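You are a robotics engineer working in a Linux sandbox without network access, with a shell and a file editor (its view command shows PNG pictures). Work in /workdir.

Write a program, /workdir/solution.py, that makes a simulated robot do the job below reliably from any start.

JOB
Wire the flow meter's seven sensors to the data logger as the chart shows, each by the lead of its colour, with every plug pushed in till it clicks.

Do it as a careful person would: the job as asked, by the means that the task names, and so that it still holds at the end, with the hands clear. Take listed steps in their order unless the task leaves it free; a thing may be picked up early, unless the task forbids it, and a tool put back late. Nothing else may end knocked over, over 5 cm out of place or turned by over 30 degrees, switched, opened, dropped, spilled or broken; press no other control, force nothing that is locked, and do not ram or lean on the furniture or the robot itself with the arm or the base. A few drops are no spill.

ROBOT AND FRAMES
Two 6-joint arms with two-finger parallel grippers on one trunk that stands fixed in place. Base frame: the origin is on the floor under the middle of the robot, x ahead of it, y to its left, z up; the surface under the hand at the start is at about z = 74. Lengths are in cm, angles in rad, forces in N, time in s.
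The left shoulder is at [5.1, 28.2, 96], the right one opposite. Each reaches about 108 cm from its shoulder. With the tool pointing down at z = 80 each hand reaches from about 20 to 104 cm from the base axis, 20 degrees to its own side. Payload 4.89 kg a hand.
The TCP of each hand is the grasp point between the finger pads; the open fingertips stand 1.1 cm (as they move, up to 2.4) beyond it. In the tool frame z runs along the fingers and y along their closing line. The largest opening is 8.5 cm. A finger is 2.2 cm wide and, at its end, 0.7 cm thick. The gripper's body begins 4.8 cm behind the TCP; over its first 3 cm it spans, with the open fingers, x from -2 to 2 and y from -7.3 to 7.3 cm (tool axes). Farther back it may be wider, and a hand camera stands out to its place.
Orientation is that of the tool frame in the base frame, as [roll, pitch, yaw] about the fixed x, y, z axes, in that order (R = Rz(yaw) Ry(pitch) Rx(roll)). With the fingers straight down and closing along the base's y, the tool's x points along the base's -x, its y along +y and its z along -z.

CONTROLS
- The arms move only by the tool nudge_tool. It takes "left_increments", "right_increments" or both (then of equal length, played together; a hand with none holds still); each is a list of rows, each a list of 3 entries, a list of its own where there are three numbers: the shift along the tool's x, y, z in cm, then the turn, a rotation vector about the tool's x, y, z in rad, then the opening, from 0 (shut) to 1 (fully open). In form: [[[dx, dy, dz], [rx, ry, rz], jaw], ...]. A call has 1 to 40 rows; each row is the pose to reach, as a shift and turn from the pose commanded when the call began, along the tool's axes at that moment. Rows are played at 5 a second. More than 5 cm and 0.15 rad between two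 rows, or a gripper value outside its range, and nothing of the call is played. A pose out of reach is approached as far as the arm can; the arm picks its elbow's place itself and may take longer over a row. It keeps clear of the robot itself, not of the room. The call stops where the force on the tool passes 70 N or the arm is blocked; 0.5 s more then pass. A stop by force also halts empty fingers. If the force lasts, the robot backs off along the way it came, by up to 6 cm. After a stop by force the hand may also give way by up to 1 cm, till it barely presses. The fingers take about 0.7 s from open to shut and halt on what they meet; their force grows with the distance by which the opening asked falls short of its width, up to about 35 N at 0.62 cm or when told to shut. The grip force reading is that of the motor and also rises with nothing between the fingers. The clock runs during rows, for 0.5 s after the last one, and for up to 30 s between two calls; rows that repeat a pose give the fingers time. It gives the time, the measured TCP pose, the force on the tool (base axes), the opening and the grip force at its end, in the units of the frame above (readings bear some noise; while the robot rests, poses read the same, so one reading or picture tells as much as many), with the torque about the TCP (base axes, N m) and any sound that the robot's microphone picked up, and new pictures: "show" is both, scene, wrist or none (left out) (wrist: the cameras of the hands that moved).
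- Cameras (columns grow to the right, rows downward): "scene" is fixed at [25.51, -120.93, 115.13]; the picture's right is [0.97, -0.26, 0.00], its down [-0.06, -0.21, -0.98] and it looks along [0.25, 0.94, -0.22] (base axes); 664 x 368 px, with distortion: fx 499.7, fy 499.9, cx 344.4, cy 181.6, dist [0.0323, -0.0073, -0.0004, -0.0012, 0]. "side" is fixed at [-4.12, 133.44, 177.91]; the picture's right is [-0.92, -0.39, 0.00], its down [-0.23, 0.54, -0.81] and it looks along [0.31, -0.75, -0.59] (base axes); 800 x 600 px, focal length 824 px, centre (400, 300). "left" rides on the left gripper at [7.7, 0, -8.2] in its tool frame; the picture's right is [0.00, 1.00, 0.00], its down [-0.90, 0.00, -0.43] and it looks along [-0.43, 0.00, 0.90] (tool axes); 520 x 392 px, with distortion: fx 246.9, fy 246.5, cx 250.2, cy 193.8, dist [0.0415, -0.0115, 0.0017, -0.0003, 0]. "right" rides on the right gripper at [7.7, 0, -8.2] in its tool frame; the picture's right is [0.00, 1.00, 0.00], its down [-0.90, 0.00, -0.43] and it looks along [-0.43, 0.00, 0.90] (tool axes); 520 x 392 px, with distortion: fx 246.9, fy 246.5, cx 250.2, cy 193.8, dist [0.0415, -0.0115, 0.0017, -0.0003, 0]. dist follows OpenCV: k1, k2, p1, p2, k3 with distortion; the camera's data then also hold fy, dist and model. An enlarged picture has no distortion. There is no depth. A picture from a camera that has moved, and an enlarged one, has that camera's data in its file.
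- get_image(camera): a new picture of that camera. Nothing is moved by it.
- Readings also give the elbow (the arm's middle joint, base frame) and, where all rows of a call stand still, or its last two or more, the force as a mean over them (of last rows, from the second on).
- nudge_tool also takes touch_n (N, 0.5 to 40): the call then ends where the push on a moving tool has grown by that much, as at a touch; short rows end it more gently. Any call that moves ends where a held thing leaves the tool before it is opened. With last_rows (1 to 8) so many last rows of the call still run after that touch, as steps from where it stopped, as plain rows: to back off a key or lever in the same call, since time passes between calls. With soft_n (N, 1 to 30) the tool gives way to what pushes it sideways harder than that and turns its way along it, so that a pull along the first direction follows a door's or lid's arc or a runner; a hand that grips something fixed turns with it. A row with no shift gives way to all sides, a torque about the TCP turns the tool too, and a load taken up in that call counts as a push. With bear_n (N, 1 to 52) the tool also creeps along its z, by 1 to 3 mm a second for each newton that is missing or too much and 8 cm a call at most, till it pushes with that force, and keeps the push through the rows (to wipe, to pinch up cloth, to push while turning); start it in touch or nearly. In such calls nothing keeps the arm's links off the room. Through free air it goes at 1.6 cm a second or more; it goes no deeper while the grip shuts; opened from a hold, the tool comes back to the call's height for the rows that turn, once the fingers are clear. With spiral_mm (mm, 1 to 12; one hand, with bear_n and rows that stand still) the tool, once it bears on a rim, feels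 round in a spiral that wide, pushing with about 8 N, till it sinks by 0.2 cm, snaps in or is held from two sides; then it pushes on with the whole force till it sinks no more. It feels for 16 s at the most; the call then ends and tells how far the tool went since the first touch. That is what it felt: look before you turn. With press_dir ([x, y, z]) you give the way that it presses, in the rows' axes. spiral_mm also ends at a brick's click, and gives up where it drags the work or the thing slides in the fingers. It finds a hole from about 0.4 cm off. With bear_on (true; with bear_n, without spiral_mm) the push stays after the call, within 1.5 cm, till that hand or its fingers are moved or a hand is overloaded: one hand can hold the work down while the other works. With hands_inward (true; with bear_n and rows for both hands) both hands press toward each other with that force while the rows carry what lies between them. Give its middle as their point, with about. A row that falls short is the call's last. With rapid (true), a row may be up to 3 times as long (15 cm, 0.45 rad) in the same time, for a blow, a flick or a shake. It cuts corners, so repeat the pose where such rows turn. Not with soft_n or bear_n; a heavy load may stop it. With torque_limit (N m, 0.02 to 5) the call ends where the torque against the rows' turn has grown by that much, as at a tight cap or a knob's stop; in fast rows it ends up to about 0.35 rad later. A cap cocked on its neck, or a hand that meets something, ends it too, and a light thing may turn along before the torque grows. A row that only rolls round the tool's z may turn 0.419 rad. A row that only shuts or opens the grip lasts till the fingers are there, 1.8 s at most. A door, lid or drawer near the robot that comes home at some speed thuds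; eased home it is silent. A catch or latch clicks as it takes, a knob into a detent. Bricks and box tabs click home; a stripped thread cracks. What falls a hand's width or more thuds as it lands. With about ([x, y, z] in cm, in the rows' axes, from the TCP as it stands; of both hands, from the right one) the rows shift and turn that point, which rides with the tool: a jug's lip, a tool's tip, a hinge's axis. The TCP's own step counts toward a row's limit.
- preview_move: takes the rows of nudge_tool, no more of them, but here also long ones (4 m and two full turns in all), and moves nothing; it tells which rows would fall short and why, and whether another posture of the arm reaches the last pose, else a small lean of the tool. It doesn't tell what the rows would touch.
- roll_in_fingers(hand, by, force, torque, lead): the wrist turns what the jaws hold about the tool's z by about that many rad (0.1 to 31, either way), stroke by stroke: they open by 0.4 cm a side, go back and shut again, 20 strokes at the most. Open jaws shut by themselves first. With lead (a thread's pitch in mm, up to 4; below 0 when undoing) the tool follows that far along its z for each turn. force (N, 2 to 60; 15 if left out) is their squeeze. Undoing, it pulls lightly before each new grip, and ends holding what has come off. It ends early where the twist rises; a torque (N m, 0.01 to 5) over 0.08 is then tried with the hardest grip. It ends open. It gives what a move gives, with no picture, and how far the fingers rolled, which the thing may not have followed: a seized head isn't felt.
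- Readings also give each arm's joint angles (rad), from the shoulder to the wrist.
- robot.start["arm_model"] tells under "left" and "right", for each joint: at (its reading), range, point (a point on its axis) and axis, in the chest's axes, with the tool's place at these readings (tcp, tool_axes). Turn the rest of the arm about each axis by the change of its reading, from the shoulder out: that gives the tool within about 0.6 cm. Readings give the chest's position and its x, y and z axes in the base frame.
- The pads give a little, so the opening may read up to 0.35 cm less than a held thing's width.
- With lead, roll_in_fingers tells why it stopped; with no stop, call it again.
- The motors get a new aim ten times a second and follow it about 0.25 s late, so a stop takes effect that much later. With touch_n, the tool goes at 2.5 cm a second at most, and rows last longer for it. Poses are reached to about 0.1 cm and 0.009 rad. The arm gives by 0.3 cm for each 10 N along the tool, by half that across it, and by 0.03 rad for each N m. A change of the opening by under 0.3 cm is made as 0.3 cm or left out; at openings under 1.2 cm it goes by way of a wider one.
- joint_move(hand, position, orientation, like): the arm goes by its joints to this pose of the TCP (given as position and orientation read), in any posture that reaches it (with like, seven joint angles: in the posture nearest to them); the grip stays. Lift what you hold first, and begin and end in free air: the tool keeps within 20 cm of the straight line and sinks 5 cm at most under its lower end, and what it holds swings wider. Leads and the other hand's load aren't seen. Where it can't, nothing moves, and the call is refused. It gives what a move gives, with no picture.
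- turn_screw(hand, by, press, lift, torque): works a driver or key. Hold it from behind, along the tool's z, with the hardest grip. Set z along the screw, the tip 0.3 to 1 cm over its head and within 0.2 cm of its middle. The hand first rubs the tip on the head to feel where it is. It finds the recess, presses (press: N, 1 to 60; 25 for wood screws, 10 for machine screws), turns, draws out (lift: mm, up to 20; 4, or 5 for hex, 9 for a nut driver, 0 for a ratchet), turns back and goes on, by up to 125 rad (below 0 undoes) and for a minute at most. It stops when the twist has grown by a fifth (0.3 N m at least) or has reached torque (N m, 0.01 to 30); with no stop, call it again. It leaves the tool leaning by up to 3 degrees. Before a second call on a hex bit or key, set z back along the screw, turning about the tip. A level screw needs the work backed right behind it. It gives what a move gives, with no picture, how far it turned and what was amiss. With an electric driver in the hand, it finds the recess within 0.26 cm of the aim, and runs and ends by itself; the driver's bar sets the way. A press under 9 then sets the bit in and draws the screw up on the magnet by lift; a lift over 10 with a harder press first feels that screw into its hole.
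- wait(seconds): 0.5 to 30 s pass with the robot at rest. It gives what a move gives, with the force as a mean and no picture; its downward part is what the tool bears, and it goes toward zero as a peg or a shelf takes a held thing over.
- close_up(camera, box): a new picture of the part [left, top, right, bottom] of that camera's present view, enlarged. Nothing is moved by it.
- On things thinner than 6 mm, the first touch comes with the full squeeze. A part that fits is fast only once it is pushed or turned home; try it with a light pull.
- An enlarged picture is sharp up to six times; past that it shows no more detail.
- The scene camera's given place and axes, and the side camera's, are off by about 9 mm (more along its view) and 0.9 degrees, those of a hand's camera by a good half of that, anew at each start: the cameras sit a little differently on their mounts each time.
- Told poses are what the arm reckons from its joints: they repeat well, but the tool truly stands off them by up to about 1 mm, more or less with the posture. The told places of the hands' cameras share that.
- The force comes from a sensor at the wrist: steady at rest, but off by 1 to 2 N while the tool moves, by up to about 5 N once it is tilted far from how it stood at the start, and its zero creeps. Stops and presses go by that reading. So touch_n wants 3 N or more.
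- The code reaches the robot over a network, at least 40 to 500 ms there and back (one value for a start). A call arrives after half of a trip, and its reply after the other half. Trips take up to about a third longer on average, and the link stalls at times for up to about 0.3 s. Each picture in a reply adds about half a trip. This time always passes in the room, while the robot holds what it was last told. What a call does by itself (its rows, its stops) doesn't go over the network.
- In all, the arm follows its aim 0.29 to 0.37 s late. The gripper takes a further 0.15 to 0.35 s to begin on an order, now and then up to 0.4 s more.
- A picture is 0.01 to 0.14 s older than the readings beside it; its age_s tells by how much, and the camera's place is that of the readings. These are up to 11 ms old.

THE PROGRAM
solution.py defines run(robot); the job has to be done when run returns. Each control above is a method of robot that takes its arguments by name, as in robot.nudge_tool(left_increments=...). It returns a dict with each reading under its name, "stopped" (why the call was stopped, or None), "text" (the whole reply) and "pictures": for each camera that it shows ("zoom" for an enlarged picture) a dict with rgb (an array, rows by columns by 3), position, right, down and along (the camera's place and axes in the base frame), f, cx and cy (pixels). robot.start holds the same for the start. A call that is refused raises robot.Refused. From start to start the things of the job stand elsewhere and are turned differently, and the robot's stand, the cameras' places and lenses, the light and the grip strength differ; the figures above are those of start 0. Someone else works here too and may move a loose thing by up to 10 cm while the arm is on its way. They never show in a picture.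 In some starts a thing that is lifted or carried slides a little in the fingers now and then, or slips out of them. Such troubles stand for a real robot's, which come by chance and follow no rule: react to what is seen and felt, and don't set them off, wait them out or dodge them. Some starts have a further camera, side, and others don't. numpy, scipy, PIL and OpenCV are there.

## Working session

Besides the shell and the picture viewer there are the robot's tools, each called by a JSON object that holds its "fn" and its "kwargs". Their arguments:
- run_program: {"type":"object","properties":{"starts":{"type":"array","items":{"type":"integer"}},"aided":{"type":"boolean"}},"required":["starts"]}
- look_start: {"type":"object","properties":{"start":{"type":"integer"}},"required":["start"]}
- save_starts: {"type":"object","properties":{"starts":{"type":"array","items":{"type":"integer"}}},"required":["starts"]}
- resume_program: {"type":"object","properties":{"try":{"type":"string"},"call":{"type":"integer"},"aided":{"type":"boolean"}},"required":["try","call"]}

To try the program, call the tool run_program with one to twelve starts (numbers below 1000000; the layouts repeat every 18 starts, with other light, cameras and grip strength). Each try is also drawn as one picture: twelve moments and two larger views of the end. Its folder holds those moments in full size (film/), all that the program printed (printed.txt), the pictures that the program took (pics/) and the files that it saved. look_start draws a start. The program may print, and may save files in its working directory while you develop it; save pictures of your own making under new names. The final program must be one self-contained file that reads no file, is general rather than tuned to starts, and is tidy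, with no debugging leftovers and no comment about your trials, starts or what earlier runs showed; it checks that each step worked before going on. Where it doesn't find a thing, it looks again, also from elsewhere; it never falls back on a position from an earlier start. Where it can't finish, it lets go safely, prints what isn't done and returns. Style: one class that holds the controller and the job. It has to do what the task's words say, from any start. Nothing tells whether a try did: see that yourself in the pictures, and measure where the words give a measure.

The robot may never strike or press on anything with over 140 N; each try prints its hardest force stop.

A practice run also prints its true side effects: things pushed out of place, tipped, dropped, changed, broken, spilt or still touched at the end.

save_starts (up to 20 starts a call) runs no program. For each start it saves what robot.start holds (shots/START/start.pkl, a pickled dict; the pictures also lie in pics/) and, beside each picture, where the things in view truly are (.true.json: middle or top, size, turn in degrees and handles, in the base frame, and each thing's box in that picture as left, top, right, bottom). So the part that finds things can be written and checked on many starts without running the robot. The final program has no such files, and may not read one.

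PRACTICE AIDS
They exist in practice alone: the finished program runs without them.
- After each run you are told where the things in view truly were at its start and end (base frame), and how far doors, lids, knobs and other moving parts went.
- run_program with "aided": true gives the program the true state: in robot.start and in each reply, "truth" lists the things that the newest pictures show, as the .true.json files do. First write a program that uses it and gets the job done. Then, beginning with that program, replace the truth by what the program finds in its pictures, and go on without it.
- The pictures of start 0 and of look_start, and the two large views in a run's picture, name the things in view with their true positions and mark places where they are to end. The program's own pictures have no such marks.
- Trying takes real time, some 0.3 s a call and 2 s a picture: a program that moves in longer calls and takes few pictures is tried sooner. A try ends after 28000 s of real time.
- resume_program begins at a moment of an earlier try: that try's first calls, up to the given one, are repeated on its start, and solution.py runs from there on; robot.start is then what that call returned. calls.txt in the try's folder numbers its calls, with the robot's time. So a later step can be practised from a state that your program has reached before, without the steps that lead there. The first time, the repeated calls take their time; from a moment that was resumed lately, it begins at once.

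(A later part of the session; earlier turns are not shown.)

```bash
cd /workdir/dev; cat p3_sock.py p4_move.py p5_read.py
```

```text
    # ------------------------------------------------------------- sockets

    def match_socket(self, view, guess, yaw, search):
        """The middle of a socket near a guess, in the upright plane across the
        bearing yaw, and how well it matches."""
        step = 0.04
        span = np.arange(-1.2, 1.21, step)
        radius = np.hypot(*np.meshgrid(span, span))
        pattern = np.float32(np.select([radius < 0.3, radius < 0.39, radius < SOCKET_RADIUS], [0.15, 0.7, 0.25], 1.0))
        blur = max(0.04, 0.9 * np.linalg.norm(guess - view.place) / view.focal[0])
        pattern = cv2.GaussianBlur(pattern, (0, 0), blur / step)
        shifts = int(search / step)
        wide = np.arange(-shifts, len(span) + shifts) * step + span[0]
        across = self.heading(yaw + np.pi / 2)
        points = self.grid(guess, across, UP, wide, wide)
        layers = self.layers(view)
        scores = cv2.matchTemplate(self.sample(view, layers["grey"], points), pattern, cv2.TM_CCOEFF_NORMED)
        row, column = np.unravel_index(scores[1:-1, 1:-1].argmax(), np.subtract(scores.shape, 2))
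        near = scores[row:row + 3, column:column + 3]
        fine = [np.clip((a - c) / (2 * min(a - 2 * b + c, -1e-9)), -1, 1) for a, b, c in (near[1], near[:, 1])]
        middle = guess + step * ((column + 1 + fine[0] - shifts) * across + (row + 1 + fine[1] - shifts) * UP)
        seen = self.sample(view, layers["seen"], self.grid(middle, across, UP, span[::6], span[::6])).min()
        return middle, near[1, 1] * (seen > 0.9)

    def find_row(self, view, count, pitch):
        """The row of so many sockets at this spacing in a view, or None."""
        grey = self.layers(view)["grey"]
        spots = grey < 0.62 * cv2.morphologyEx(grey, cv2.MORPH_CLOSE, np.ones((27, 27)))
        _, _, stats, centres = cv2.connectedComponentsWithStats(np.uint8(spots))
        centres = centres[(stats[:, 4] > 12) & (stats[:, 2:4].max(1) < 45)]
        if len(centres) < count:
            return None
        guesses = self.on_plane(view, centres, UP * (TABLE + SOCKET_HEIGHT))
        ahead = (guesses - view.place) @ view.axes[:, 2]
        matches = [self.match_socket(view, guess, 0.0, 0.4) for guess in guesses[(ahead > 8) & (ahead < 60)]]
        points = np.array([middle for middle, score in matches if score > 0.75]).reshape(-1, 3)
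        if len(points) < count:
            return None
        points = self.on_plane(view, self.project(view, points), UP * (TABLE + SOCKET_HEIGHT))
        for first in points:
            for last in points:
                stride = (last - first) / (count - 1)
                if stride[1] < 0.7 * pitch or abs(np.linalg.norm(stride) / pitch - 1) > 0.05:
                    continue
                wanted = first + np.arange(-1, count + 1)[:, None] * stride
                there = np.linalg.norm(wanted[:, None] - points, axis=2).min(1) < 0.6
                if there[1:-1].all() and not there[[0, -1]].any():
                    yaw = np.arctan2(stride[1], stride[0]) - np.pi / 2
                    return Record(count=count, pitch=np.linalg.norm(stride), middle=(first + last) / 2, yaw=yaw)
        return None

    def sockets(self, row):
        """The sockets of a row, from the left as the robot faces them."""
        places = ((row.count - 1) / 2 - np.arange(row.count)) * row.pitch
        return row.middle + places[:, None] * self.heading(row.yaw + np.pi / 2)

    def calibrate(self, hand, views):
        """Finds how a hand's camera sits on its mount and where its row of sockets
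        is, from views of the row. Tells whether the views agree."""
        row = self.rows[hand]

        def apply(p):
            row.middle, row.yaw, row.pitch = p[6:9].copy(), p[9], p[10]
            self.mount[hand] = p[:6].copy()
            for view in views:
                self.mounted(view, p[:6])

        def misfit(p):
            apply(p)
            places = self.sockets(row)
            errors = [(self.project(view, places[which]) - pixels).ravel() for view, which, pixels in sightings]
            beliefs = [p[:3] / 0.5, p[3:6] / 0.01, [(p[8] - TABLE - SOCKET_HEIGHT) / 0.05, (p[10] - ROWS[hand][1]) / 0.01]]
            return np.concatenate([np.concatenate(errors) / 0.5, *beliefs])

        p = np.array([*self.mount[hand], *row.middle, row.yaw, row.pitch])
        for search in (1.8, 0.5):
            sightings = []
            for view in views:
                matches = [self.match_socket(view, place, row.yaw, search) for place in self.sockets(row)]
                which = [k for k, (_, score) in enumerate(matches) if score > 0.75]
                if len(which) >= 3:
                    sightings.append((view, which, self.project(view, [matches[k][0] for k in which])))
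            if len(sightings) < 3:
                return False
            p = optimize.least_squares(misfit, p, loss="soft_l1", x_scale=[1] * 3 + [0.02] * 3 + [1] * 3 + [0.02] * 2).x
            error = 0.5 * np.median(np.abs(misfit(p)[:-8]))
        self.note("calib", hand, p.round(3), error, [len(w) for _, w, _ in sightings])  # DEV
        return error < 0.8

    # -------------------------------------------------------------- motion

    def __init__(self, robot):
        self.robot = robot
        self.state = robot.start
        self.opening = {hand: FULL_OPENING for hand in HANDS}
        self.mount = {hand: np.zeros(6) for hand in HANDS}
        self.calibrated = False
        self.rows = {}
        self.targets = {}
        self.seated = {hand: {} for hand in HANDS}  # colour: whether its plug has clicked
        self.tried = {hand: {colour: [] for colour in COLOURS} for hand in HANDS}
        self.clicks = 0
        self.first_view = {hand: self.view_of(hand, self.state["pictures"][hand]) for hand in HANDS}

    def pose(self, hand):
        axes = Rotation.from_euler("xyz", self.state[hand + "_orientation"]).as_matrix()
        return np.array(self.state[hand + "_position"], float), axes

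    def send(self, rows, **options):
        """Plays rows for each hand named, and listens for a plug's click."""
        self.state = self.robot.nudge_tool(**{hand + "_increments": own for hand, own in rows.items()}, **options)
        self.clicks += "snap" in str(self.state.get("heard"))
        self.trace(rows)  # DEV

    def path(self, hand, goals, step, turn):
        """The poses, a row apart, that lead through the goals."""
        place, axes = self.pose(hand)
        poses = []
        for goal, goal_axes in goals:
            spin = Rotation.from_matrix(axes.T @ goal_axes).as_rotvec()
            count = int(max(np.linalg.norm(goal - place) / step, np.linalg.norm(spin) / turn)) + 1
            poses += [(place + (goal - place) * k / count, axes @ Rotation.from_rotvec(spin * k / count).as_matrix())
                      for k in range(1, count + 1)]
            place, axes = goal, goal_axes
        return poses

    def move(self, goals, step=3.5, turn=0.13, **options):
        """Takes each hand named through its list of (place, axes). Tells whether they all arrived."""
        paths = {hand: self.path(hand, route, step, turn) for hand, route in goals.items()}
        length = max(len(path) for path in paths.values())
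        for first in range(0, length, 40):
            rows = {}
            for hand, path in paths.items():
                place, axes = self.pose(hand)
                poses = [path[min(k, len(path) - 1)] for k in range(first, min(first + 40, length))]
                rows[hand] = [
                    [((goal - place) @ axes).tolist(), Rotation.from_matrix(axes.T @ goal_axes).as_rotvec().tolist(),
                     self.opening[hand] / FULL_OPENING] for goal, goal_axes in poses]
            self.send(rows, **options)
            if self.state["stopped"] or not self.arrived({hand: path[min(first + 40, len(path)) - 1] for hand, path in paths.items()}):
                return False
        return True

    def arrived(self, goals):
        return all(np.linalg.norm(self.pose(hand)[0] - place) < 0.7
                   and Rotation.from_matrix(self.pose(hand)[1].T @ axes).magnitude() < 0.08
                   for hand, (place, axes) in goals.items())

    def look(self, hand, points=None):
        """A new view from a hand's camera; given points, an enlarged one that holds them all."""
        if points is None:
            view = self.view_of(hand, self.robot.get_image(camera=hand)["pictures"][hand])
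        else:
            whole = self.camera(hand)
            size = np.array(whole.rgb.shape[1::-1], float)
            pixels = self.project(whole, points)
            extent = size * np.clip((np.ptp(pixels, axis=0) / size).max(), 1 / 6, 1)
            corner = np.clip((pixels.min(0) + pixels.max(0) - extent) / 2, 0, size - extent)
            box = [int(value) for value in (*corner, *(corner + extent))]
            view = self.view_of(hand, self.robot.close_up(camera=hand, box=box)["pictures"]["zoom"])
        self.keep(view)  # DEV
        return view

    def camera(self, hand, pose=None):
        """The view that a hand's camera has at its present pose or another, without the picture."""
        view = Record(**vars(self.first_view[hand]))
        (start, start_axes), (place, axes) = view.pose, pose or self.pose(hand)
        view.told_place = place + axes @ start_axes.T @ (view.told_place - start)
        view.told_axes = axes @ start_axes.T @ view.told_axes
        return self.mounted(view, self.mount[hand])

    def pose_to_see(self, hand, target, distance, axes):
        """The pose with these axes that has the target in the middle of the hand's picture."""
        camera = self.camera(hand, (np.zeros(3), axes))
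        return target - camera.place - distance * camera.axes[:, 2], axes

    # ---------------------------------------------------- labels and chart

    def face_patch(self, view, image, row, socket, half_width, low, high):
        """What an image of the view shows on a device's face above a socket, seen square on."""
        right = -self.heading(row.yaw + np.pi / 2)
        points = self.grid(socket, right, UP, np.arange(-half_width, half_width, 0.04), np.arange(high, low, -0.04))
        return self.sample(view, image, points)

    def read_labels(self, view):
        """The meter's socket for each colour, from the labels above them, or None."""
        row, image = self.rows["left"], self.balanced(view.rgb) / 255
        tints = [self.face_patch(view, image, row, socket, 1.4, 1.2, 1.9).mean((0, 1)) for socket in self.sockets(row)]
        hue, saturation, _ = cv2.cvtColor(np.float32([tints]), cv2.COLOR_RGB2HSV)[0].T
        doubt = [np.abs((hue - wanted + 180) % 360 - 180) / 25 + (saturation < 0.16) for wanted in HUES.values()]
        doubt = np.array([*doubt, saturation / 0.16])
        colours, sockets = optimize.linear_sum_assignment(doubt)
        self.note("labels", doubt[colours, sockets], saturation)  # DEV
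        return dict(zip(COLOURS, sockets)) if doubt[colours, sockets].max() < 1 else None

    @staticmethod
    def glyph(patch):
        """The shape of the numeral in the middle of a grey patch, as a unit vector."""
        paper, darkest = np.percentile(patch, (75, 2))
        ink = np.clip((paper - patch) / max(paper - darkest, 0.05), 0, 1)
        count, _, stats, centres = cv2.connectedComponentsWithStats(np.uint8(ink > 0.5))
        height, width = patch.shape
        blots = [k for k in range(1, count) if 0.3 * height < stats[k, 3] < height and stats[k, 2] < 0.8 * width]
        if not blots:
            return np.zeros(16 * 24)
        left, top, wide, high, _ = stats[min(blots, key=lambda k: abs(centres[k, 0] - width / 2))]
        shape = cv2.resize(ink[top:top + high, left:left + wide], (16, 24), interpolation=cv2.INTER_AREA)
        shape = cv2.GaussianBlur(shape, (0, 0), 1.0).ravel()
        shape -= shape.mean()
        return shape / max(np.linalg.norm(shape), 1e-6)

    def read_numerals(self, view):
        """The shapes of the numerals above the logger's sockets."""
        row, grey = self.rows["right"], self.layers(view)["grey"]
        return np.array([self.glyph(self.face_patch(view, grey, row, socket, 1.5, 1.2, 4.6)) for socket in self.sockets(row)])

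    def find_bars(self, view):
        """The chart's coloured bars from the top down, each with its colour and the
        pixels of its left and right ends, or None."""
        ahead = view.place + 30 * view.axes[:, 2]
        origin, right, down = self.project(view, ahead - np.array([[0, 0, 0], [0, 1, 0], UP]))
        right, down = right - origin, down - origin
        hue, saturation, _ = cv2.split(cv2.cvtColor(cv2.blur(self.balanced(view.rgb), (5, 1)) / 255, cv2.COLOR_RGB2HSV))
        found = {}
        for colour, wanted in HUES.items():
            mask = (np.abs((hue - wanted + 180) % 360 - 180) < (12 if wanted < 90 else 25)) & (saturation > 0.24)
            mask = cv2.morphologyEx(cv2.morphologyEx(np.uint8(mask), cv2.MORPH_OPEN, np.ones((2, 2))), cv2.MORPH_CLOSE, np.ones((5, 31)))
            found[colour] = []
            for contour in cv2.findContours(mask, cv2.RETR_EXTERNAL, cv2.CHAIN_APPROX_NONE)[0]:
                box = cv2.boxPoints(cv2.minAreaRect(contour))
                across, along = sorted((box[1] - box[0], box[2] - box[1]), key=np.linalg.norm)
                length, height = np.linalg.norm(along), np.linalg.norm(across)
                if length > 35 and 4 < length / max(height, 1) < 20 and cv2.contourArea(contour) > 0.55 * length * height:
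                    along = along * np.sign(along @ right)
                    found[colour].append(Record(colour=colour, ends=box.mean(0) + np.outer((-0.5, 0.5), along)))
        if not all(found.values()):
            return None

        def spread(bar, other):
            return np.linalg.norm(bar.ends - other.ends, axis=1).sum() / np.linalg.norm(np.diff(bar.ends, axis=0))

        stacks = [[min(bars, key=lambda bar: spread(seed, bar)) for bars in found.values()] for seed in found["green"]]
        stack = min(stacks, key=lambda bars: sum(spread(bars[0], bar) for bar in bars))
        return sorted(stack, key=lambda bar: bar.ends.mean(0) @ down)

    def read_chart(self, view, numerals):
        """The logger's socket for each colour, how well the worst numeral matches,
        and the pixels that bound the numerals and bars; None where no chart is seen."""
        bars = self.find_bars(view)
        if bars is None:
            return None
        pixels = np.vstack([bar.ends for bar in bars])
        cell = self.grid(np.zeros(2), np.array([1.0, 0]), np.array([0, 1.0]), np.arange(1.08, 1.4, 0.004), np.arange(-0.46, 0.46, 0.014))
        readings = []
        for white in range(len(COLOURS)):
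            lines = [line for line in range(len(COLOURS)) if line != white]
            places = np.float32([(end, line) for line in lines for end in (0, 1)])
            homography = cv2.findHomography(places, pixels)[0]
            spacing = np.linalg.norm(pixels[0] - pixels[-2]) / 6
            if homography is None or np.abs(cv2.perspectiveTransform(places[None], homography) - pixels).mean() > 0.08 * spacing:
                continue
            cells = [cv2.perspectiveTransform(cell + (0, line), homography).astype(np.float32) for line in (*lines, white)]
            shapes = [self.glyph(cv2.remap(self.layers(view)["grey"], points, None, cv2.INTER_CUBIC)) for points in cells]
            likeness = shapes @ numerals.T
            lines, sockets = optimize.linear_sum_assignment(-likeness)
            bounds = cv2.perspectiveTransform(np.float32([[(-0.1, -1), (1.5, -1), (-0.1, 7), (1.5, 7)]]), homography)[0]
            readings.append(Record(sockets=dict(zip([bar.colour for bar in bars] + ["white"], sockets)), bounds=bounds,
                                   match=likeness[lines, sockets].min(), plain=(likeness.argmax(1) == sockets).all(), likeness=likeness))
        return max(readings, key=lambda reading: reading.match, default=None)
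```

```bash
cd /workdir/dev; cat p6_hold.py p6_room.py
```

```text
    # ------------------------------------------------- the plug in the hand

    @staticmethod
    def edge_probes(edges, depths):
        """Points across edges of a plug, at these depths outside them, as (along, left, up);
        and whether the outside is the brighter (1), the darker (-1) or either (0)."""
        points, senses = [], []
        for along, radius, first, last, sense in edges:
            for turn in np.outer((-1, 1), np.linspace(first, last, 5)).ravel():
                points.append([(along, (radius + d) * np.sin(turn), (radius + d) * np.cos(turn)) for d in depths])
                senses.append(sense)
        return np.array(points), np.array(senses)

    @staticmethod
    def contrast(steps, senses):
        """How strong steps in colour are, in the sense that each should have."""
        return np.where(senses > 0, steps.max(-1), np.where(senses < 0, -steps.min(-1), np.abs(steps).max(-1)))

    def see_held(self, view, middle, axis):
        """The middle and axis of the plug between the fingers, in the tool's axes, from
        its edges in an enlarged view, and how clear these edges are from 0 to 1."""
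        place, axes = view.pose
        eye = Record(**dict(vars(view), place=(view.place - place) @ axes, axes=axes.T @ view.axes))
        pivot = middle + BOOT[1][0] * axis
        sight = (pivot - eye.place) / np.linalg.norm(pivot - eye.place)
        ways = np.array([np.cross(sight, (0, 1, 0)), (0, 1, 0), sight])
        image = cv2.GaussianBlur(view.rgb.astype(np.float32), (0, 0), 1.0)
        shades = np.log(image + 12)

        def placed(poses, points):
            """Points of the plug for poses of (across the sight, aside, away, pitch, yaw)."""
            turns = np.column_stack([np.arctan2(axis[2], -axis[0]) + poses[:, 3], poses[:, 4]])
            turned = Rotation.from_euler("YZ", turns).as_matrix() * (-1, 1, -1)
            return (pivot + poses[:, :3] @ ways)[:, None] + (points.reshape(-1, 3) - (BOOT[1][0], 0, 0)) @ turned.transpose(0, 2, 1)

        def search(start, edges, depth, *spans):
            points, senses = self.edge_probes(edges, (depth, -depth))
            poses = start + np.stack(np.meshgrid(*[np.linspace(-reach, reach, count) for reach, count in spans]), -1).reshape(-1, 5)
            values = self.sample(eye, shades, placed(poses, points))
            clarity = np.tanh(self.contrast(values[:, 0::2] - values[:, 1::2], senses) / 0.35).mean(1)
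            best = np.argmax(clarity - 0.05 * poses[:, 2] ** 2 - 0.1 * poses[:, 3] ** 2)
            return poses[best], clarity[best]

        def refine(start):
            depths = np.linspace(-0.064, 0.064, 17)
            points, senses = self.edge_probes(PLUG_EDGES, depths)
            lines = placed(start[None], points).reshape(points.shape)
            strength = np.maximum(self.contrast(np.gradient(self.sample(eye, image, lines), axis=1), senses[:, None]), 0)
            crest = np.maximum(strength - 0.6 * strength.max(1, keepdims=True), 0) + 1e-6
            pixels = self.project(eye, lines)
            found = (pixels * crest[..., None]).sum(1) / crest.sum(1, keepdims=True)
            normals = pixels[:, -1] - pixels[:, 0]
            normals *= (np.tanh(strength.max(1) / 3) / np.linalg.norm(normals, axis=1))[:, None]

            def misfit(p):
                errors = ((self.project(eye, placed(p[None], points[:, 8]))[0] - found) * normals).sum(1)
                return np.append(errors / 0.7, p[2] / 0.25)

            return optimize.least_squares(misfit, start, loss="cauchy", x_scale=(1, 1, 5, 1, 1)).x

        boot = [edge for edge in PLUG_EDGES if edge[4]]
        pose, _ = search(np.zeros(5), boot, 0.08, (1.0, 35), (0.24, 7), (0.6, 3), (0.4, 3), (0.12, 3))
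        pose, _ = search(pose, boot, 0.05, (0.06, 5), (0.06, 5), (0.3, 5), (0.3, 5), (0.1, 5))
        pose, _ = search(pose * (1, 1, 0, 0, 1), PLUG_EDGES, 0.03, (0.06, 7), (0, 1), (0.9, 13), (0.6, 49), (0, 1))
        pose = refine(refine(pose))
        middle, ahead = placed(pose[None], np.array([(0, 0, 0), (1, 0, 0)]))[0]
        return middle, ahead - middle, search(pose, PLUG_EDGES[:-2], 0.04, *[(0, 1)] * 5)[1]

    # ------------------------------------------------------- room to work

    def in_row(self, row, points):
        """Points as (behind a row's face, left of its middle, above the table)."""
        return (points - row.middle) @ Rotation.from_euler("z", row.yaw).as_matrix() + SOCKET_HEIGHT * UP

    def from_row(self, row, points):
        return row.middle + (np.asarray(points) - SOCKET_HEIGHT * UP) @ Rotation.from_euler("z", row.yaw).as_matrix().T

    def socket(self, hand, colour):
        return self.sockets(self.rows[hand])[self.targets[hand][colour]]

    def bodies(self):
        """The devices and the plugs in them, as (row, low corner, high corner)."""
        for hand, row in self.rows.items():
            for low, high in BODIES[hand]:
                yield row, np.array(low), np.array(high)
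            for colour in self.seated[hand]:
                mouth = self.in_row(row, self.socket(hand, colour))
                yield row, mouth - (4.2, 0.8, 0.8), mouth + (0, 0.8, 0.8)

    def in_sight(self, view, points):
        """Which of a grid of points no device or seated plug hides from a view."""
        coarse = points[::3, ::3]
        clear = np.ones(coarse.shape[:2], bool)
        for row, low, high in self.bodies():
            eye = self.in_row(row, view.place)
            way = self.in_row(row, coarse) - eye + 1e-9
            meets = np.array([(low - eye) / way, (high - eye) / way])
            clear &= meets.min(0).max(-1) > np.minimum(meets.max(0).min(-1), 1)
        return clear.repeat(3, 0).repeat(3, 1)[:points.shape[0], :points.shape[1]]

    @staticmethod
    def finger_reach(opening):
        """How far the fingertips stand beyond the TCP."""
        return 2.45 - 1.35 * (opening / FULL_OPENING) ** 3

    def clearance(self, pose, opening):
        """The gap between a hand at this pose and the devices with their plugs."""
        half = opening / 2
        heights = np.arange(0, 14.1, 0.5)
        steps = (0, 3.6, 4.2, 6.5, 9, 11)
        wide = np.interp(heights, steps, (half + 0.7, half + 0.9, half + 2.05, min(half + 4.05, 7.3), min(6.1 + 0.3 * half, 7.3), 6.4))
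        thick = np.interp(heights, steps, (1.1, 1.1, 1.4, 1.75, 2.0, 3.8))
        points = [self.corners((-x, 0, x), np.linspace(-y, y, 9), (self.finger_reach(opening) - z,))
                  for x, y, z in zip(thick, wide, heights)]
        points.append(self.corners(np.linspace(3, 10, 6), np.linspace(-3, 3, 5), (-6, -8.5, -11)))
        points = pose[0] + np.vstack(points) @ pose[1].T
        gaps = []
        for row, low, high in self.bodies():
            local = self.in_row(row, points)
            out = np.maximum(low - local, local - high)
            gaps.append((np.linalg.norm(np.maximum(out, 0), axis=1) + np.minimum(out.max(1), 0)).min())
        return min(gaps)

    def clutter_layer(self, view, colour):
        """How far each pixel shows something of another lead."""
        layers = self.layers(view)
        return np.clip(sum(layers[other] for other in COLOURS if other != colour), 0, 1) * layers["seen"]

    def clutter(self, view, layer, point, yaw, height, sides):
        """How much of other leads shows under the fingers' width at a point, from 0 to 1."""
        points = self.grid(np.append(point[:2], TABLE + height), self.heading(yaw), self.heading(yaw + np.pi / 2),
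                           np.arange(-1.3, 1.31, 0.2), np.r_[-sides[::-1], sides])
        return float(cv2.blur(self.sample(view, layer, points), (4, 3)).max())

    def crowding(self, grasp, others):
        """How far other plugs reach into the room that the fingers need."""
        along = np.arange(-2.4, 2.7, 0.4)
        radii = np.interp(along, (-2.4, -1.3, -1.2, 1.6, 1.7), (0.3, 0.5, PLUG_RADIUS, PLUG_RADIUS, 0.3))
        frame = Rotation.from_euler("z", grasp.yaw).as_matrix()[:, :2]
        gap = 0.15
        for other in others:
            local = np.abs((other.middle + np.outer(along, self.heading(other.yaw)) - grasp.tip) @ frame)
            gap = min(gap, (np.linalg.norm(np.maximum(local - (1.1, grasp.opening / 2 + 0.7), 0), axis=1) - radii).min())
        return 0.15 - gap

    # ------------------------------------------------------ ways to grasp

    def grasp(self, kind, point, bearing, cost=0.0, turn=0.0, lean=0.0, roll=0.0, gap=0.1, opening=2.2, behind=0.0, back=0.0):
        """A grasp of a lead at a point that is so far behind its plug's middle: the hand turned off
        the lead's bearing by turn and set back by back, the closed fingertips a gap above the table."""
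        yaw = self.wrap(bearing + turn)
        axes = self.attitude(yaw, lean, roll)
        tip = point - back * self.heading(yaw)
        tip[2] = TABLE + gap + 1.1 * abs(np.sin(lean)) + (opening / 2 + 0.7) * abs(np.sin(roll))
        middle = np.append(point[:2], TABLE + PLUG_RADIUS) + behind * self.heading(bearing)
        return Record(kind=kind, pose=(tip - self.finger_reach(0) * axes[:, 2], axes), tip=tip, yaw=yaw, turn=turn, lean=lean,
                      opening=opening, behind=behind, middle=middle, axis=self.heading(bearing),
                      cost=cost + 3 * abs(roll) + 3 * max(0, abs(yaw) - 2.0))

    def grasps(self, plug, shunned):
        """The ways to take a plug. A full or shallow grasp of the barrel serves to push it home.
        The others only serve to shift it: by its boot, its cord or, beside a device, its two ends."""
        view, middle, yaw = plug.view, plug.middle, plug.yaw
        layer = self.clutter_layer(view, plug.colour)
        beside = self.clutter(view, layer, middle, yaw, 0.3, np.arange(0.8, 1.9, 0.1))
        across = self.clutter(view, layer, middle, yaw, 1.5, np.arange(0.05, 0.4, 0.1))
        for roll in (0, -0.14, 0.14):
            yield self.grasp("full", middle, yaw, 6 * beside + 4 * across, lean=LEAN, roll=roll)
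        yield self.grasp("shallow", middle, yaw, 2.0 + 4 * across, lean=0.08, gap=0.45)
        yield self.grasp("reversed", middle, yaw, 3.5 + 4 * across, np.pi, gap=0.45)
        boot = middle - 2.4 * self.heading(yaw)
        over_boot = self.clutter(view, layer, boot, yaw, 1.0, np.arange(0.05, 0.4, 0.1))
        for turn in (0, np.pi):
            yield self.grasp("boot", boot, yaw, 3.6 + 4 * over_boot, turn, gap=0.42, opening=1.6, behind=2.4)
        for behind, point, bearing in self.follow_cord(plug):
            cost = 3.8 + 0.2 * abs(behind - 4 - 3 * shunned.count("cord"))
            cost += 8 * self.clutter(view, layer, point, bearing, 0.3, np.arange(0.05, 1.6, 0.1))
            for turn in (0, np.pi):
                for roll in (0, -0.12, 0.12):
                    yield self.grasp("cord", point, bearing, cost + 3 * abs(roll), turn, roll=roll, gap=-0.1 - abs(roll) / 2,
                                     opening=1.5, behind=behind)
        for skew in (0, -0.15, 0.15, -0.3, 0.3):
            for lean in (0.1, 0.17, 0.25):
                for back in (0, 0.3, 0.6, 0.85):
                    for turn in (-np.pi / 2, np.pi / 2):
                        yield self.grasp("ends", middle, yaw, 3.7 + 4 * abs(skew) + 4 * lean + back + 4 * across, turn + skew,
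                                         lean, gap=0.9 - 2 * lean, opening=5.0, back=back)

    def best_grasp(self, plug, shunned):
        """The best way to take a plug, with kinds that have failed on it shunned; or None."""
        grasps = list(self.grasps(plug, shunned))
        near = [other for other in plug.others if np.linalg.norm(other.middle - plug.middle) < 20]
        for grasp in grasps:
            grasp.cost += 12 * min(self.crowding(grasp, near), 0.6) + 3 * shunned.count(grasp.kind)
        for grasp in sorted(grasps, key=lambda g: g.cost):
            if self.clearance(grasp.pose, grasp.opening) > (0.12 if grasp.kind == "ends" else 0.3):
                return grasp
        return None

    def covers(self, hand, colour, middle):
        """Whether a lead seated on this side would come to lie over a plug at middle."""
        row = self.rows[hand]
        behind, left, _ = self.in_row(row, middle) - self.in_row(row, self.socket(hand, colour))
        return behind > -22 and left * OUTWARD[hand] < (6.5 if behind > -9 else 3.0)

    def free_spot(self, hand, plug, before):
        """A clear place near a plug to lay it down, as its middle and bearing: within its lead's
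        reach, and out of the way of the leads that are to be seated before it."""
        row, side = self.rows[hand], OUTWARD[hand]
        layer = self.clutter_layer(plug.view, plug.colour)
        layer = np.maximum(layer, 0.5 * (1 - self.layers(plug.view)["seen"]))
        yaw = side * np.clip(side * plug.yaw if abs(plug.yaw) < 2 else 2, 0.0, 1.7)
        left = self.in_row(row, plug.middle)[1]
        spots = self.from_row(row, self.corners(np.arange(-19, -5.9, 0.5), left + side * np.arange(-10, 14.1), (PLUG_RADIUS,)))
        anchors = [self.socket(other, plug.colour) for other in HANDS if plug.colour in self.seated[other]]
        along, aside = np.arange(-2.4, 2.7, 0.25), np.arange(-3, 3.1, 0.2)
        weight = np.interp(np.abs(aside), (2.0, 3.0), (1.0, 0.1))[:, None]

        def cost(spot):
            patch = self.grid(spot - 0.45 * UP, self.heading(yaw), self.heading(yaw + np.pi / 2), along, aside)
            crowd = (self.sample(plug.view, layer, patch, 0.5) * weight).mean()
            stretch = sum(max(0, np.linalg.norm(spot - anchor) - max(50, np.linalg.norm(plug.middle - anchor) - 1)) for anchor in anchors)
            return 100 * crowd + 2 * stretch + 0.1 * np.linalg.norm(spot - plug.middle) + 3 * sum(self.covers(hand, c, spot) for c in before)

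        for spot in sorted(spots, key=cost):
            if self.clearance(self.grasp("full", spot, yaw, lean=LEAN).pose, 2.2) > 1.0:
                return spot, yaw
        return self.from_row(row, (-14, left, PLUG_RADIUS)), yaw
```

```bash
cd /workdir/dev; cat p7_work.py p8_job.py p9_dev.py x3.py
```

```text
    # ------------------------------------------------------- finding plugs

    def raised(self, pose, height):
        """A pose moved up or down till the closed fingertips are this high above the table."""
        place, axes = pose
        return place + (TABLE + height - (place + self.finger_reach(0) * axes[:, 2])[2]) * UP, axes

    def travel(self, hand, pose, opening):
        """Takes an empty hand to a pose by a way that clears the devices."""
        start = self.pose(hand)
        self.opening[hand] = opening
        for height in (0, 9, 15):
            ends = [max(end, self.raised(end, height), key=lambda p: p[0][2]) for end in (start, pose)]
            route = [*ends, pose] if height else [pose]
            if min(self.clearance(step, opening) for step in self.path(hand, route, 2.0, 0.2)[:-1] or [pose]) > 1.0:
                break
        return self.move({hand: route})

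    def overview(self, hand, viewpoint):
        """A view of the table before a hand's device."""
        row = self.rows[hand]
        self.tag = "over"  # DEV
        place = self.from_row(row, (viewpoint[0], OUTWARD[hand] * viewpoint[1], 21))
        self.travel(hand, (place, self.attitude(row.yaw, -0.1)), FULL_OPENING)
        return self.look(hand)

    def loose_plugs(self, hand, colours):
        """Of each of these colours, the loose plug that belongs to a hand's side."""
        plugs = {}
        middle = np.mean([row.middle for row in self.rows.values()], 0)
        for count, viewpoint in enumerate(VIEWPOINTS):
            if len(plugs) == len(colours) or (plugs and count >= 3):
                break
            for plug in sorted(self.find_plugs(self.overview(hand, viewpoint)), key=lambda p: -OUTWARD[hand] * p.middle[1]):
                own_end = OUTWARD[hand] * (plug.middle[1] - middle[1] + 10 * np.sin(plug.yaw)) > 0
                if plug.colour in colours and (own_end or any(plug.colour in seated for seated in self.seated.values())):
                    plugs.setdefault(plug.colour, plug)
        return plugs

    def hover(self, hand, plug, shunned):
        """Brings the hand over a plug and sees it afresh. Gives the plug and the grasp, or None."""
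        self.tag = "hover"  # DEV
        grasp = self.best_grasp(plug, shunned)
        for _ in range(3):
            if grasp is None or not self.travel(hand, self.raised(grasp.pose, 6.0 + 1.4 * max(0, grasp.behind - 1)), grasp.opening):
                return None
            seen = self.find_plugs(self.look(hand), plug.middle, 14.0)
            fresh = min((p for p in seen if p.colour == plug.colour), key=lambda p: np.linalg.norm(p.middle - plug.middle), default=None)
            if fresh is None:
                return (plug, grasp) if "unseen" in shunned else None
            fresh.others += [other for other in plug.others if all(other.colour != p.colour for p in seen)]
            plug, planned, grasp = fresh, grasp, self.best_grasp(fresh, shunned)
            if grasp and np.linalg.norm(grasp.pose[0] - planned.pose[0]) < 1.5 and abs(self.wrap(grasp.yaw - planned.yaw)) < 0.4:
                return plug, grasp
        return (plug, grasp) if grasp and self.travel(hand, self.raised(grasp.pose, 6.0), grasp.opening) else None

    # ------------------------------------------------------- handling plugs

    def set_jaws(self, hand, opening):
        self.opening[hand] = opening
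        self.move({hand: [self.pose(hand)]})

    def width(self, hand):
        return self.state[hand + "_gripper_width"]

    def pick(self, hand, colour, grasp):
        """Grasps a lead from above it. Gives how its plug lies in the hand, or None."""
        self.tag = "pick"  # DEV
        self.opening[hand] = grasp.opening
        self.move({hand: [self.raised(grasp.pose, 3.0)]}, step=1.2)
        self.move({hand: [grasp.pose]}, step=0.3, touch_n=4)
        if self.pose(hand)[0][2] - grasp.pose[0][2] < 0.7:
            self.set_jaws(hand, 0.0)
            place, axes = self.pose(hand)
            narrowest, widest = GRASP_WIDTHS[grasp.kind]
            if narrowest < self.width(hand) < widest:
                middle, axis = (grasp.middle - place) @ axes, grasp.axis @ axes
                if grasp.kind != "ends":
                    middle[1] = axis[1] = 0.0
                return Record(colour=colour, middle=middle, axis=axis / np.linalg.norm(axis), grasp=grasp, width=self.width(hand))
        self.let_go(hand, grasp.opening)
        return None

    def let_go(self, hand, opening):
        """Opens the fingers and draws them up."""
        self.set_jaws(hand, max(opening, self.width(hand) + 0.7) if self.opening[hand] == 0 else opening)
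        place, axes = self.pose(hand)
        self.move({hand: [self.raised((place - 1.5 * axes[:, 2], axes), 7.0)]}, step=1.2)

    def holds(self, hand, held):
        return self.width(hand) > 0.55 * held.width

    def check_hold(self, hand, held):
        """Measures anew how the plug lies in the fingers. Tells whether it is fit to be pushed."""
        place, axes = self.pose(hand)
        view = self.look(hand, place + (held.middle + self.corners((-3, 3), (-2, 2), (-1, 1))) @ axes.T)
        middle, axis, clarity = self.see_held(view, held.middle, held.axis)
        self.note("held", held.colour, held.middle, held.axis, "->", middle, axis, round(clarity, 2))  # DEV
        if clarity < 0.6:
            return False
        held.middle, held.axis = middle, axis
        return abs(middle[0]) < 0.9 and middle[2] < 2.45 and -0.05 < axis[2] < 0.5

    def carry(self, hand, held, route):
        """Takes a held plug along a route, stopping at any tug. Tells whether it got there."""
        return self.move({hand: route}, step=0.5, touch_n=12) and self.holds(hand, held)

    def lifting(self, hand, height):
        """A route that lifts a plug and draws it clear of the device."""
        row = self.rows[hand]
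        place, axes = self.pose(hand)
        away = self.heading(row.yaw) * min(0.0, -5.5 - self.in_row(row, place)[0])
        return [(place + 0.1 * away + UP, axes), self.raised((place + 0.5 * away, axes), height), self.raised((place + away, axes), height)]

    def shift(self, hand, held, spot, yaw):
        """Lays the held plug down at a spot with this bearing, or else where the hand is stopped."""
        self.tag = "shift"  # DEV
        axes = self.attitude(yaw + held.grasp.turn, held.grasp.lean)
        goal = spot - axes @ held.middle, axes
        for height in (min(2.5 + 0.7 * held.grasp.behind, CARRY_HEIGHT), CARRY_HEIGHT):
            route = [*self.lifting(hand, height), self.raised(goal, height)]
            if min(self.clearance(step, held.width) for step in self.path(hand, route, 1.0, 0.2)[3:]) > 0.3:
                break
        self.carry(hand, held, route)
        self.set_down(hand, held.grasp.opening)

    def set_down(self, hand, opening):
        self.move({hand: [self.raised(self.pose(hand), 0.7)]}, step=0.4, touch_n=4)
        self.let_go(hand, opening)

    # ------------------------------------------------------- seating plugs

    def facing_socket(self, hand, held, gap):
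        """The pose that has the held plug in line with its socket, the pin a gap before it."""
        row = self.rows[hand]
        axes = self.attitude(row.yaw, np.arcsin(held.axis[2]))
        mouth = self.socket(hand, held.colour) + PIN_SAG * UP
        return mouth - gap * self.heading(row.yaw) - axes @ (held.middle + PIN_END * held.axis), axes

    def bring(self, hand, held):
        """Carries a plug to its socket. It goes by the device's face, so that the slack of
        its lead does not push other leads toward the table's edge."""
        self.tag = "carry"  # DEV
        row = self.rows[hand]
        route = self.lifting(hand, CARRY_HEIGHT)
        place, axes = route[-1]
        behind, left, _ = self.in_row(row, place)
        aside = np.clip(left - self.in_row(row, self.socket(hand, held.colour))[1], -3, 3)
        if behind < -7:
            route.append(self.raised((self.from_row(row, (-6, left - aside, 0)), axes), CARRY_HEIGHT + 3))
        route += [self.raised(self.facing_socket(hand, held, 2.5), CARRY_HEIGHT), self.facing_socket(hand, held, 1.5)]
        return self.carry(hand, held, route)

    def push(self, hand, force, **options):
        """Bears on the socket with the held plug."""
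        self.send({hand: [[[0, 0, 0], [0, 0, 0], 0.0]] * 7}, bear_n=force,
                  press_dir=(self.heading(self.rows[hand].yaw) @ self.pose(hand)[1]).tolist(), **options)

    def depth(self, hand, held):
        """How far the held plug's pin is in behind the device's face."""
        place, axes = self.pose(hand)
        return self.in_row(self.rows[hand], place + axes @ (held.middle + PIN_END * held.axis))[0]

    def press_home(self, hand, held, clicks):
        """Pushes the plug harder and harder, feeling for the hole where its pin does not
        go in, till there are more clicks than so many. Tells whether there were."""
        mouth = min(self.depth(hand, held), 0.1)
        for force in PUSHES:
            if self.clicks > clicks:
                break
            self.push(hand, force)
            self.note("pushed", held.colour, force, round(mouth, 2), round(self.depth(hand, held), 2), self.clicks > clicks)  # DEV
            if self.clicks == clicks and self.depth(hand, held) < mouth + 0.15:
                if force > PUSHES[0]:
                    break
                self.push(hand, 10, spiral_mm=6)
        self.push(hand, 1)
        return self.clicks > clicks

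    def draw_back(self, hand, held):
        """Draws the held plug back from its socket. Tells whether it came."""
        self.move({hand: [self.facing_socket(hand, held, 1.5)]}, step=0.3, touch_n=30)
        return self.depth(hand, held) < -0.6

    def seat(self, hand, held):
        """Pushes the plug, held before its socket, home and lets go. Tells whether it stays in the socket."""
        for _ in range(3):
            self.tag = "held"  # DEV
            if not (self.holds(hand, held) and self.check_hold(hand, held)):
                return False
            if self.clearance(self.facing_socket(hand, held, -PIN_HOME), held.width) < 0.0:
                self.note("no room")  # DEV
                return False
            self.tag = "push"  # DEV
            clicks = self.clicks
            self.move({hand: [self.facing_socket(hand, held, 0.7)]}, step=0.4, touch_n=8)
            self.move({hand: [self.facing_socket(hand, held, -0.9)]}, step=0.15, touch_n=4)
            clicked = self.press_home(hand, held, clicks)
            if not clicked:  # DEV
                self.tag = "miss"; self.look(hand, self.pose(hand)[0] + (held.middle + self.corners((-3, 3), (-2, 2), (-1, 1))) @ self.pose(hand)[1].T)  # DEV
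            if clicked or not self.draw_back(hand, held):
                self.seated[hand][held.colour] = clicked
                self.let_go(hand, 2.3)
                return True
        return False

    def seat_anew(self, hand, colour):
        """Grips a plug that is in its socket but not home, draws it out and seats it again."""
        self.tag = "anew"  # DEV
        held = Record(colour=colour, middle=np.array([-0.2, 0.0, 1.9]), axis=np.array([-np.cos(LEAN), 0.0, np.sin(LEAN)]), width=1.4)
        place, axes = self.facing_socket(hand, held, 0.3 - PIN_HOME)
        del self.seated[hand][colour]
        above = self.raised((place - self.heading(self.rows[hand].yaw), axes), CARRY_HEIGHT)
        if self.travel(hand, above, 2.6) and self.move({hand: [(place, axes)]}, step=0.3, touch_n=4):
            self.set_jaws(hand, 0.0)
            if self.holds(hand, held) and self.draw_back(hand, held):
                if not self.seat(hand, held):
                    self.carry(hand, held, [self.facing_socket(hand, held, 7.0)])
                    self.set_down(hand, 2.3)
                return
        self.seated[hand][colour] = False
        self.let_go(hand, 2.6)

    def standing_out(self, hand, view, colour):
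        """How far the plug of a colour stands out of its socket in a view, or None if it does not show there."""
        row = self.rows[hand]
        home = self.socket(hand, colour) - (PIN_END - PIN_HOME) * self.heading(row.yaw)
        evidence = self.plug_evidence(view, colour)
        middle, yaw = self.fit_plug(view, evidence, home, row.yaw)
        barrel, boot = self.plug_match(view, evidence, middle, self.heading(yaw))
        out, aside, _ = self.in_row(row, home) - self.in_row(row, middle)
        self.note("stands", colour, round(out, 2), round(aside, 2), round(yaw - row.yaw, 2), round(barrel, 2), round(boot, 2))  # DEV
        return out if barrel > 0.15 and abs(aside) < 0.7 and abs(out) < 1.2 else None

    # ------------------------------------------------------------- the job

    def park(self, hand):
        side = OUTWARD[hand]
        self.opening[hand] = FULL_OPENING
        place, axes = self.pose(hand)
        lifted = np.array([*place[:2], max(place[2], TABLE + 26)])
        return self.move({hand: [(lifted, axes), (np.array([38, 72 * side, 108]), self.attitude(0.5 * side))]}, step=4.8)

    def survey_row(self, hand, middle):
        """Finds a hand's row of sockets and the way its camera sits. Gives the views of the row, or None."""
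        self.tag = "row"  # DEV
        for ahead, aside in ((-1, 20), (-9, 20), (-1, 32), (-1, 8), (-9, 32), (-9, 8)):
            self.move({hand: [(np.array([middle[0] + ahead, middle[1] + aside * OUTWARD[hand], TABLE + 21]), self.attitude(0, 0.5))]})
            views = [self.look(hand)]
            row = self.find_row(views[0], *ROWS[hand])
            if row is None:
                continue
            self.rows[hand] = row
            self.tag = "cal"  # DEV
            for yaw, lean in ((0.6, 0.35), (0, 0.9), (-0.6, 0.35)):
                self.move({hand: [self.pose_to_see(hand, row.middle, 23, self.attitude(row.yaw + yaw, lean))]})
                views.append(self.look(hand))
            if self.calibrate(hand, views):
                return views
            del self.rows[hand]
            self.mount[hand] = np.zeros(6)
        return None

    def survey_chart(self, numerals):
        """The logger's socket for each colour, once two readings of the chart agree; or None."""
        hand, readings = "right", []
        self.tag = "chart"  # DEV
        for offset, yaw in (((0, 8, 28), 0), ((-5, 16, 28), 0), ((-5, 0, 28), 0), ((-10, 12, 30), 0.3)):
            self.move({hand: [(self.rows[hand].middle + offset, self.attitude(yaw, 0.88))]})
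            view = self.look(hand)
            whole = self.read_chart(view, numerals)
            if whole is None:
                continue
            near = self.read_chart(self.look(hand, view.place + 30 * self.rays(view, whole.bounds)), numerals)
            for reading in (whole, near):
                if reading and reading.plain and reading.match > 0.7:
                    if reading.sockets in readings:
                        return reading.sockets
                    readings.append(reading.sockets)
        return None

    def survey(self):
        """Finds both rows of sockets and which lead belongs in which. Tells whether all was found."""
        middles = [plug.middle - LEAD_LENGTH / 2 * self.heading(plug.yaw) for view in self.first_view.values() for plug in self.find_plugs(view)]
        middle = np.median(middles or [self.pose(hand)[0] for hand in HANDS], 0)
        self.park("left")
        views = self.survey_row("right", middle)
        self.targets["right"] = views and self.survey_chart(self.read_numerals(views[0]))
        self.park("right")
        views = self.survey_row("left", middle)
        self.targets["left"] = views and next(filter(None, map(self.read_labels, (views[2], views[0], views[1], views[3]))), None)
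        self.calibrated = True
        return all(self.targets.values())

    def next_plug(self, hand, plugs, waiting):
        """The plug to take next, and whether it may go straight to its socket."""
        tried = self.tried[hand]

        def covered(plug):
            return [other for other in plugs.values() if other is not plug and len(tried[other.colour]) < 2
                    and self.covers(hand, plug.colour, other.middle)]

        def cost(plug):
            grasp = self.best_grasp(plug, tried[plug.colour])
            return (0.5 * grasp.cost if grasp else 50) + 6 * len(covered(plug)) + 1.5 * waiting.index(plug.colour) + len(tried[plug.colour]) ** 2 / 4

        plug = min(plugs.values(), key=cost)
        return (covered(plug)[0], False) if covered(plug) else (plug, True)

    def handle(self, hand, plug, before):
        """Takes a plug and seats it; or shifts it to a better place, if its grasp will not
        do for that or the leads before it need the room. Gives what came of it."""
        found = self.hover(hand, plug, self.tried[hand][plug.colour])
        self.note("take", plug.colour, before, found and (found[1].kind, round(found[1].cost, 2), found[1].behind))  # DEV
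        if not found:
            return "unseen"
        fresh, grasp = found
        plug.middle, plug.yaw = fresh.middle, fresh.yaw
        self.code = grasp.kind[0]  # DEV
        held = self.pick(hand, plug.colour, grasp)
        if held is None:
            return grasp.kind
        outcome = "shifted"
        if not before and grasp.kind in ("full", "shallow") and held.width < 1.55:
            if self.bring(hand, held) and self.seat(hand, held):
                return "seated"
            outcome = "missed"
            place, axes = self.pose(hand)
            plug.middle, plug.yaw = place + axes @ held.middle, np.arctan2(*(axes @ held.axis)[1::-1])
        if self.holds(hand, held):
            self.shift(hand, held, *self.free_spot(hand, plug, before))
        else:
            self.let_go(hand, 2.3)
        return outcome

    def serve(self, hand):
        """Seats the loose plugs of a hand's side, from the inner sockets outward."""
        order = sorted(COLOURS, key=lambda colour: -OUTWARD[hand] * self.targets[hand][colour])
        tried = self.tried[hand] = {colour: [] for colour in COLOURS}
        while waiting := [colour for colour in order if colour not in self.seated[hand] and len(tried[colour]) < MOST_TRIES]:
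            if sum(k not in ("shifted", "seated") for t in tried.values() for k in t) > 5 or self.state["time_s"] > 1100:  # DEV
                raise TimeoutError  # DEV
            plugs = self.loose_plugs(hand, waiting)
            self.note("plugs", hand, [(c[0], self.in_row(self.rows[hand], p.middle)[:2].round(1).tolist(), round(p.yaw, 1)) for c, p in plugs.items()])  # DEV
            if not plugs:
                break
            plug, straight = self.next_plug(hand, plugs, waiting)
            before = [] if straight else [colour for colour in waiting if colour != plug.colour and self.covers(hand, colour, plug.middle)]
            self.code = ""  # DEV
            tried[plug.colour].append(self.handle(hand, plug, before))
            print(hand[0] + plug.colour[0] + self.code + dict(seated="+", shifted=">", missed="-", unseen="?").get(tried[plug.colour][-1], "0"), end=" ")  # DEV

    def inspect(self, hand):
        """Looks whether a side's plugs are all home. One that is gone counts as loose
        again, and one that stands out or has not clicked is seated anew."""
        seated, outs = self.seated[hand], {}
        for viewpoint in ((-6.5, 0), (-5, 7), (-5, -7)):
            view = self.overview(hand, viewpoint)
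            outs = {colour: self.standing_out(hand, view, colour) if outs.get(colour) is None else outs[colour] for colour in seated}
            if None not in outs.values():
                break
        usual = np.median([out for out in outs.values() if out is not None] or [0])
        whole = len(seated) == len(COLOURS)
        for colour, out in outs.items():
            if out is None:
                del seated[colour]
            elif out > usual + 0.35 or not seated[colour]:
                self.seat_anew(hand, colour)
            else:
                continue
            print("!" + hand[0] + colour[0], out, end=" ")  # DEV
            whole = False
        return whole

    def wire(self):
        """Seats both ends of every lead, till a look at both devices finds nothing amiss."""
        for _ in range(3):
            self.serve("left")
            self.park("left")
            self.serve("right")
            whole = self.inspect("right")
            self.park("right")
            if self.inspect("left") and whole:
                break

    def leave(self):
        """Puts down whatever is held, takes the hands away and prints what is not done."""
        for hand in HANDS:
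            if self.opening[hand] == 0:
                self.set_down(hand, 2.3)
            self.park(hand)
        for hand, device in zip(HANDS, ("flow meter", "data logger")):
            undone = [colour for colour in COLOURS if not self.seated[hand].get(colour)]
            if undone:
                print(f"Not clicked home in the {device}: {', '.join(undone)}.")

    def run(self):
        try:
            if self.survey():
                self.wire()
            else:
                print("The sockets, their labels or the chart could not be read.")
        except self.robot.Refused as refusal:
            print(f"The robot refused a move: {refusal}")
        except TimeoutError:  # DEV
            print("gave up")  # DEV
        self.leave()

    # DEVBEGIN
    kept = None
    tag = ""

    def keep(self, view):
        if self.kept is None:
            self.kept = []
        view.tag = self.tag
        view.time = self.state["time_s"]
        view.mount = self.mount[view.hand].copy()
        view.truth = self.state.get("truth")
        view.seated = {h: dict(c) for h, c in self.seated.items()}
        self.kept.append(Record(**dict(vars(view), layers=None)))

    def dump(self):
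        import pickle
        out = [{k: v for k, v in vars(view).items() if k != "layers"} for view in self.kept or []]
        pickle.dump(dict(views=out, rows={h: vars(r) for h, r in self.rows.items() if r}, mount=self.mount, targets=self.targets), open("views.pkl", "wb"))

    def note(self, *words):
        with open("trace.txt", "a") as f, np.printoptions(precision=2, suppress=True, linewidth=250, legacy="1.25"):
            print("#", self.state["time_s"], *words, file=f)

    @classmethod
    def resumed(cls, robot, run):
        robot.start = dict(robot.wait(seconds=0.5), pictures={h: robot.get_image(camera=h)["pictures"][h] for h in HANDS})
        job = cls(robot)
        job.restore(run)
        return job

    def restore(self, run):
        import pickle, re
        D = pickle.load(open(f"/workdir/runs/{run}/views.pkl", "rb"))
        self.mount = D["mount"]
        self.rows = {h: Record(**r) for h, r in D["rows"].items()}
        self.calibrated = True
        self.targets = D["targets"]
        for h in HANDS:
            w = self.state[h + "_gripper_width"]
            self.opening[h] = 0.0 if self.state[h + "_grasp_force"] > 10 else min(w, 8.5)
        return D

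    def trace(self, hands):
        r = self.state
        with open("trace.txt", "a") as f:
            for h in hands:
                print(self.tag, h[0], r["time_s"], r[h + "_position"], r[h + "_orientation"], "F", r[h + "_ft_force"], "w", r[h + "_gripper_width"],
                      r[h + "_grasp_force"], r.get("heard", ""), r.get(f"the {h} tool went since the first touch", ""), (r["stopped"] or "")[:110], file=f)
    # DEVEND


def run(robot):
    job = Wiring(robot)
    try:
        job.run()
    finally:
        job.dump()
```

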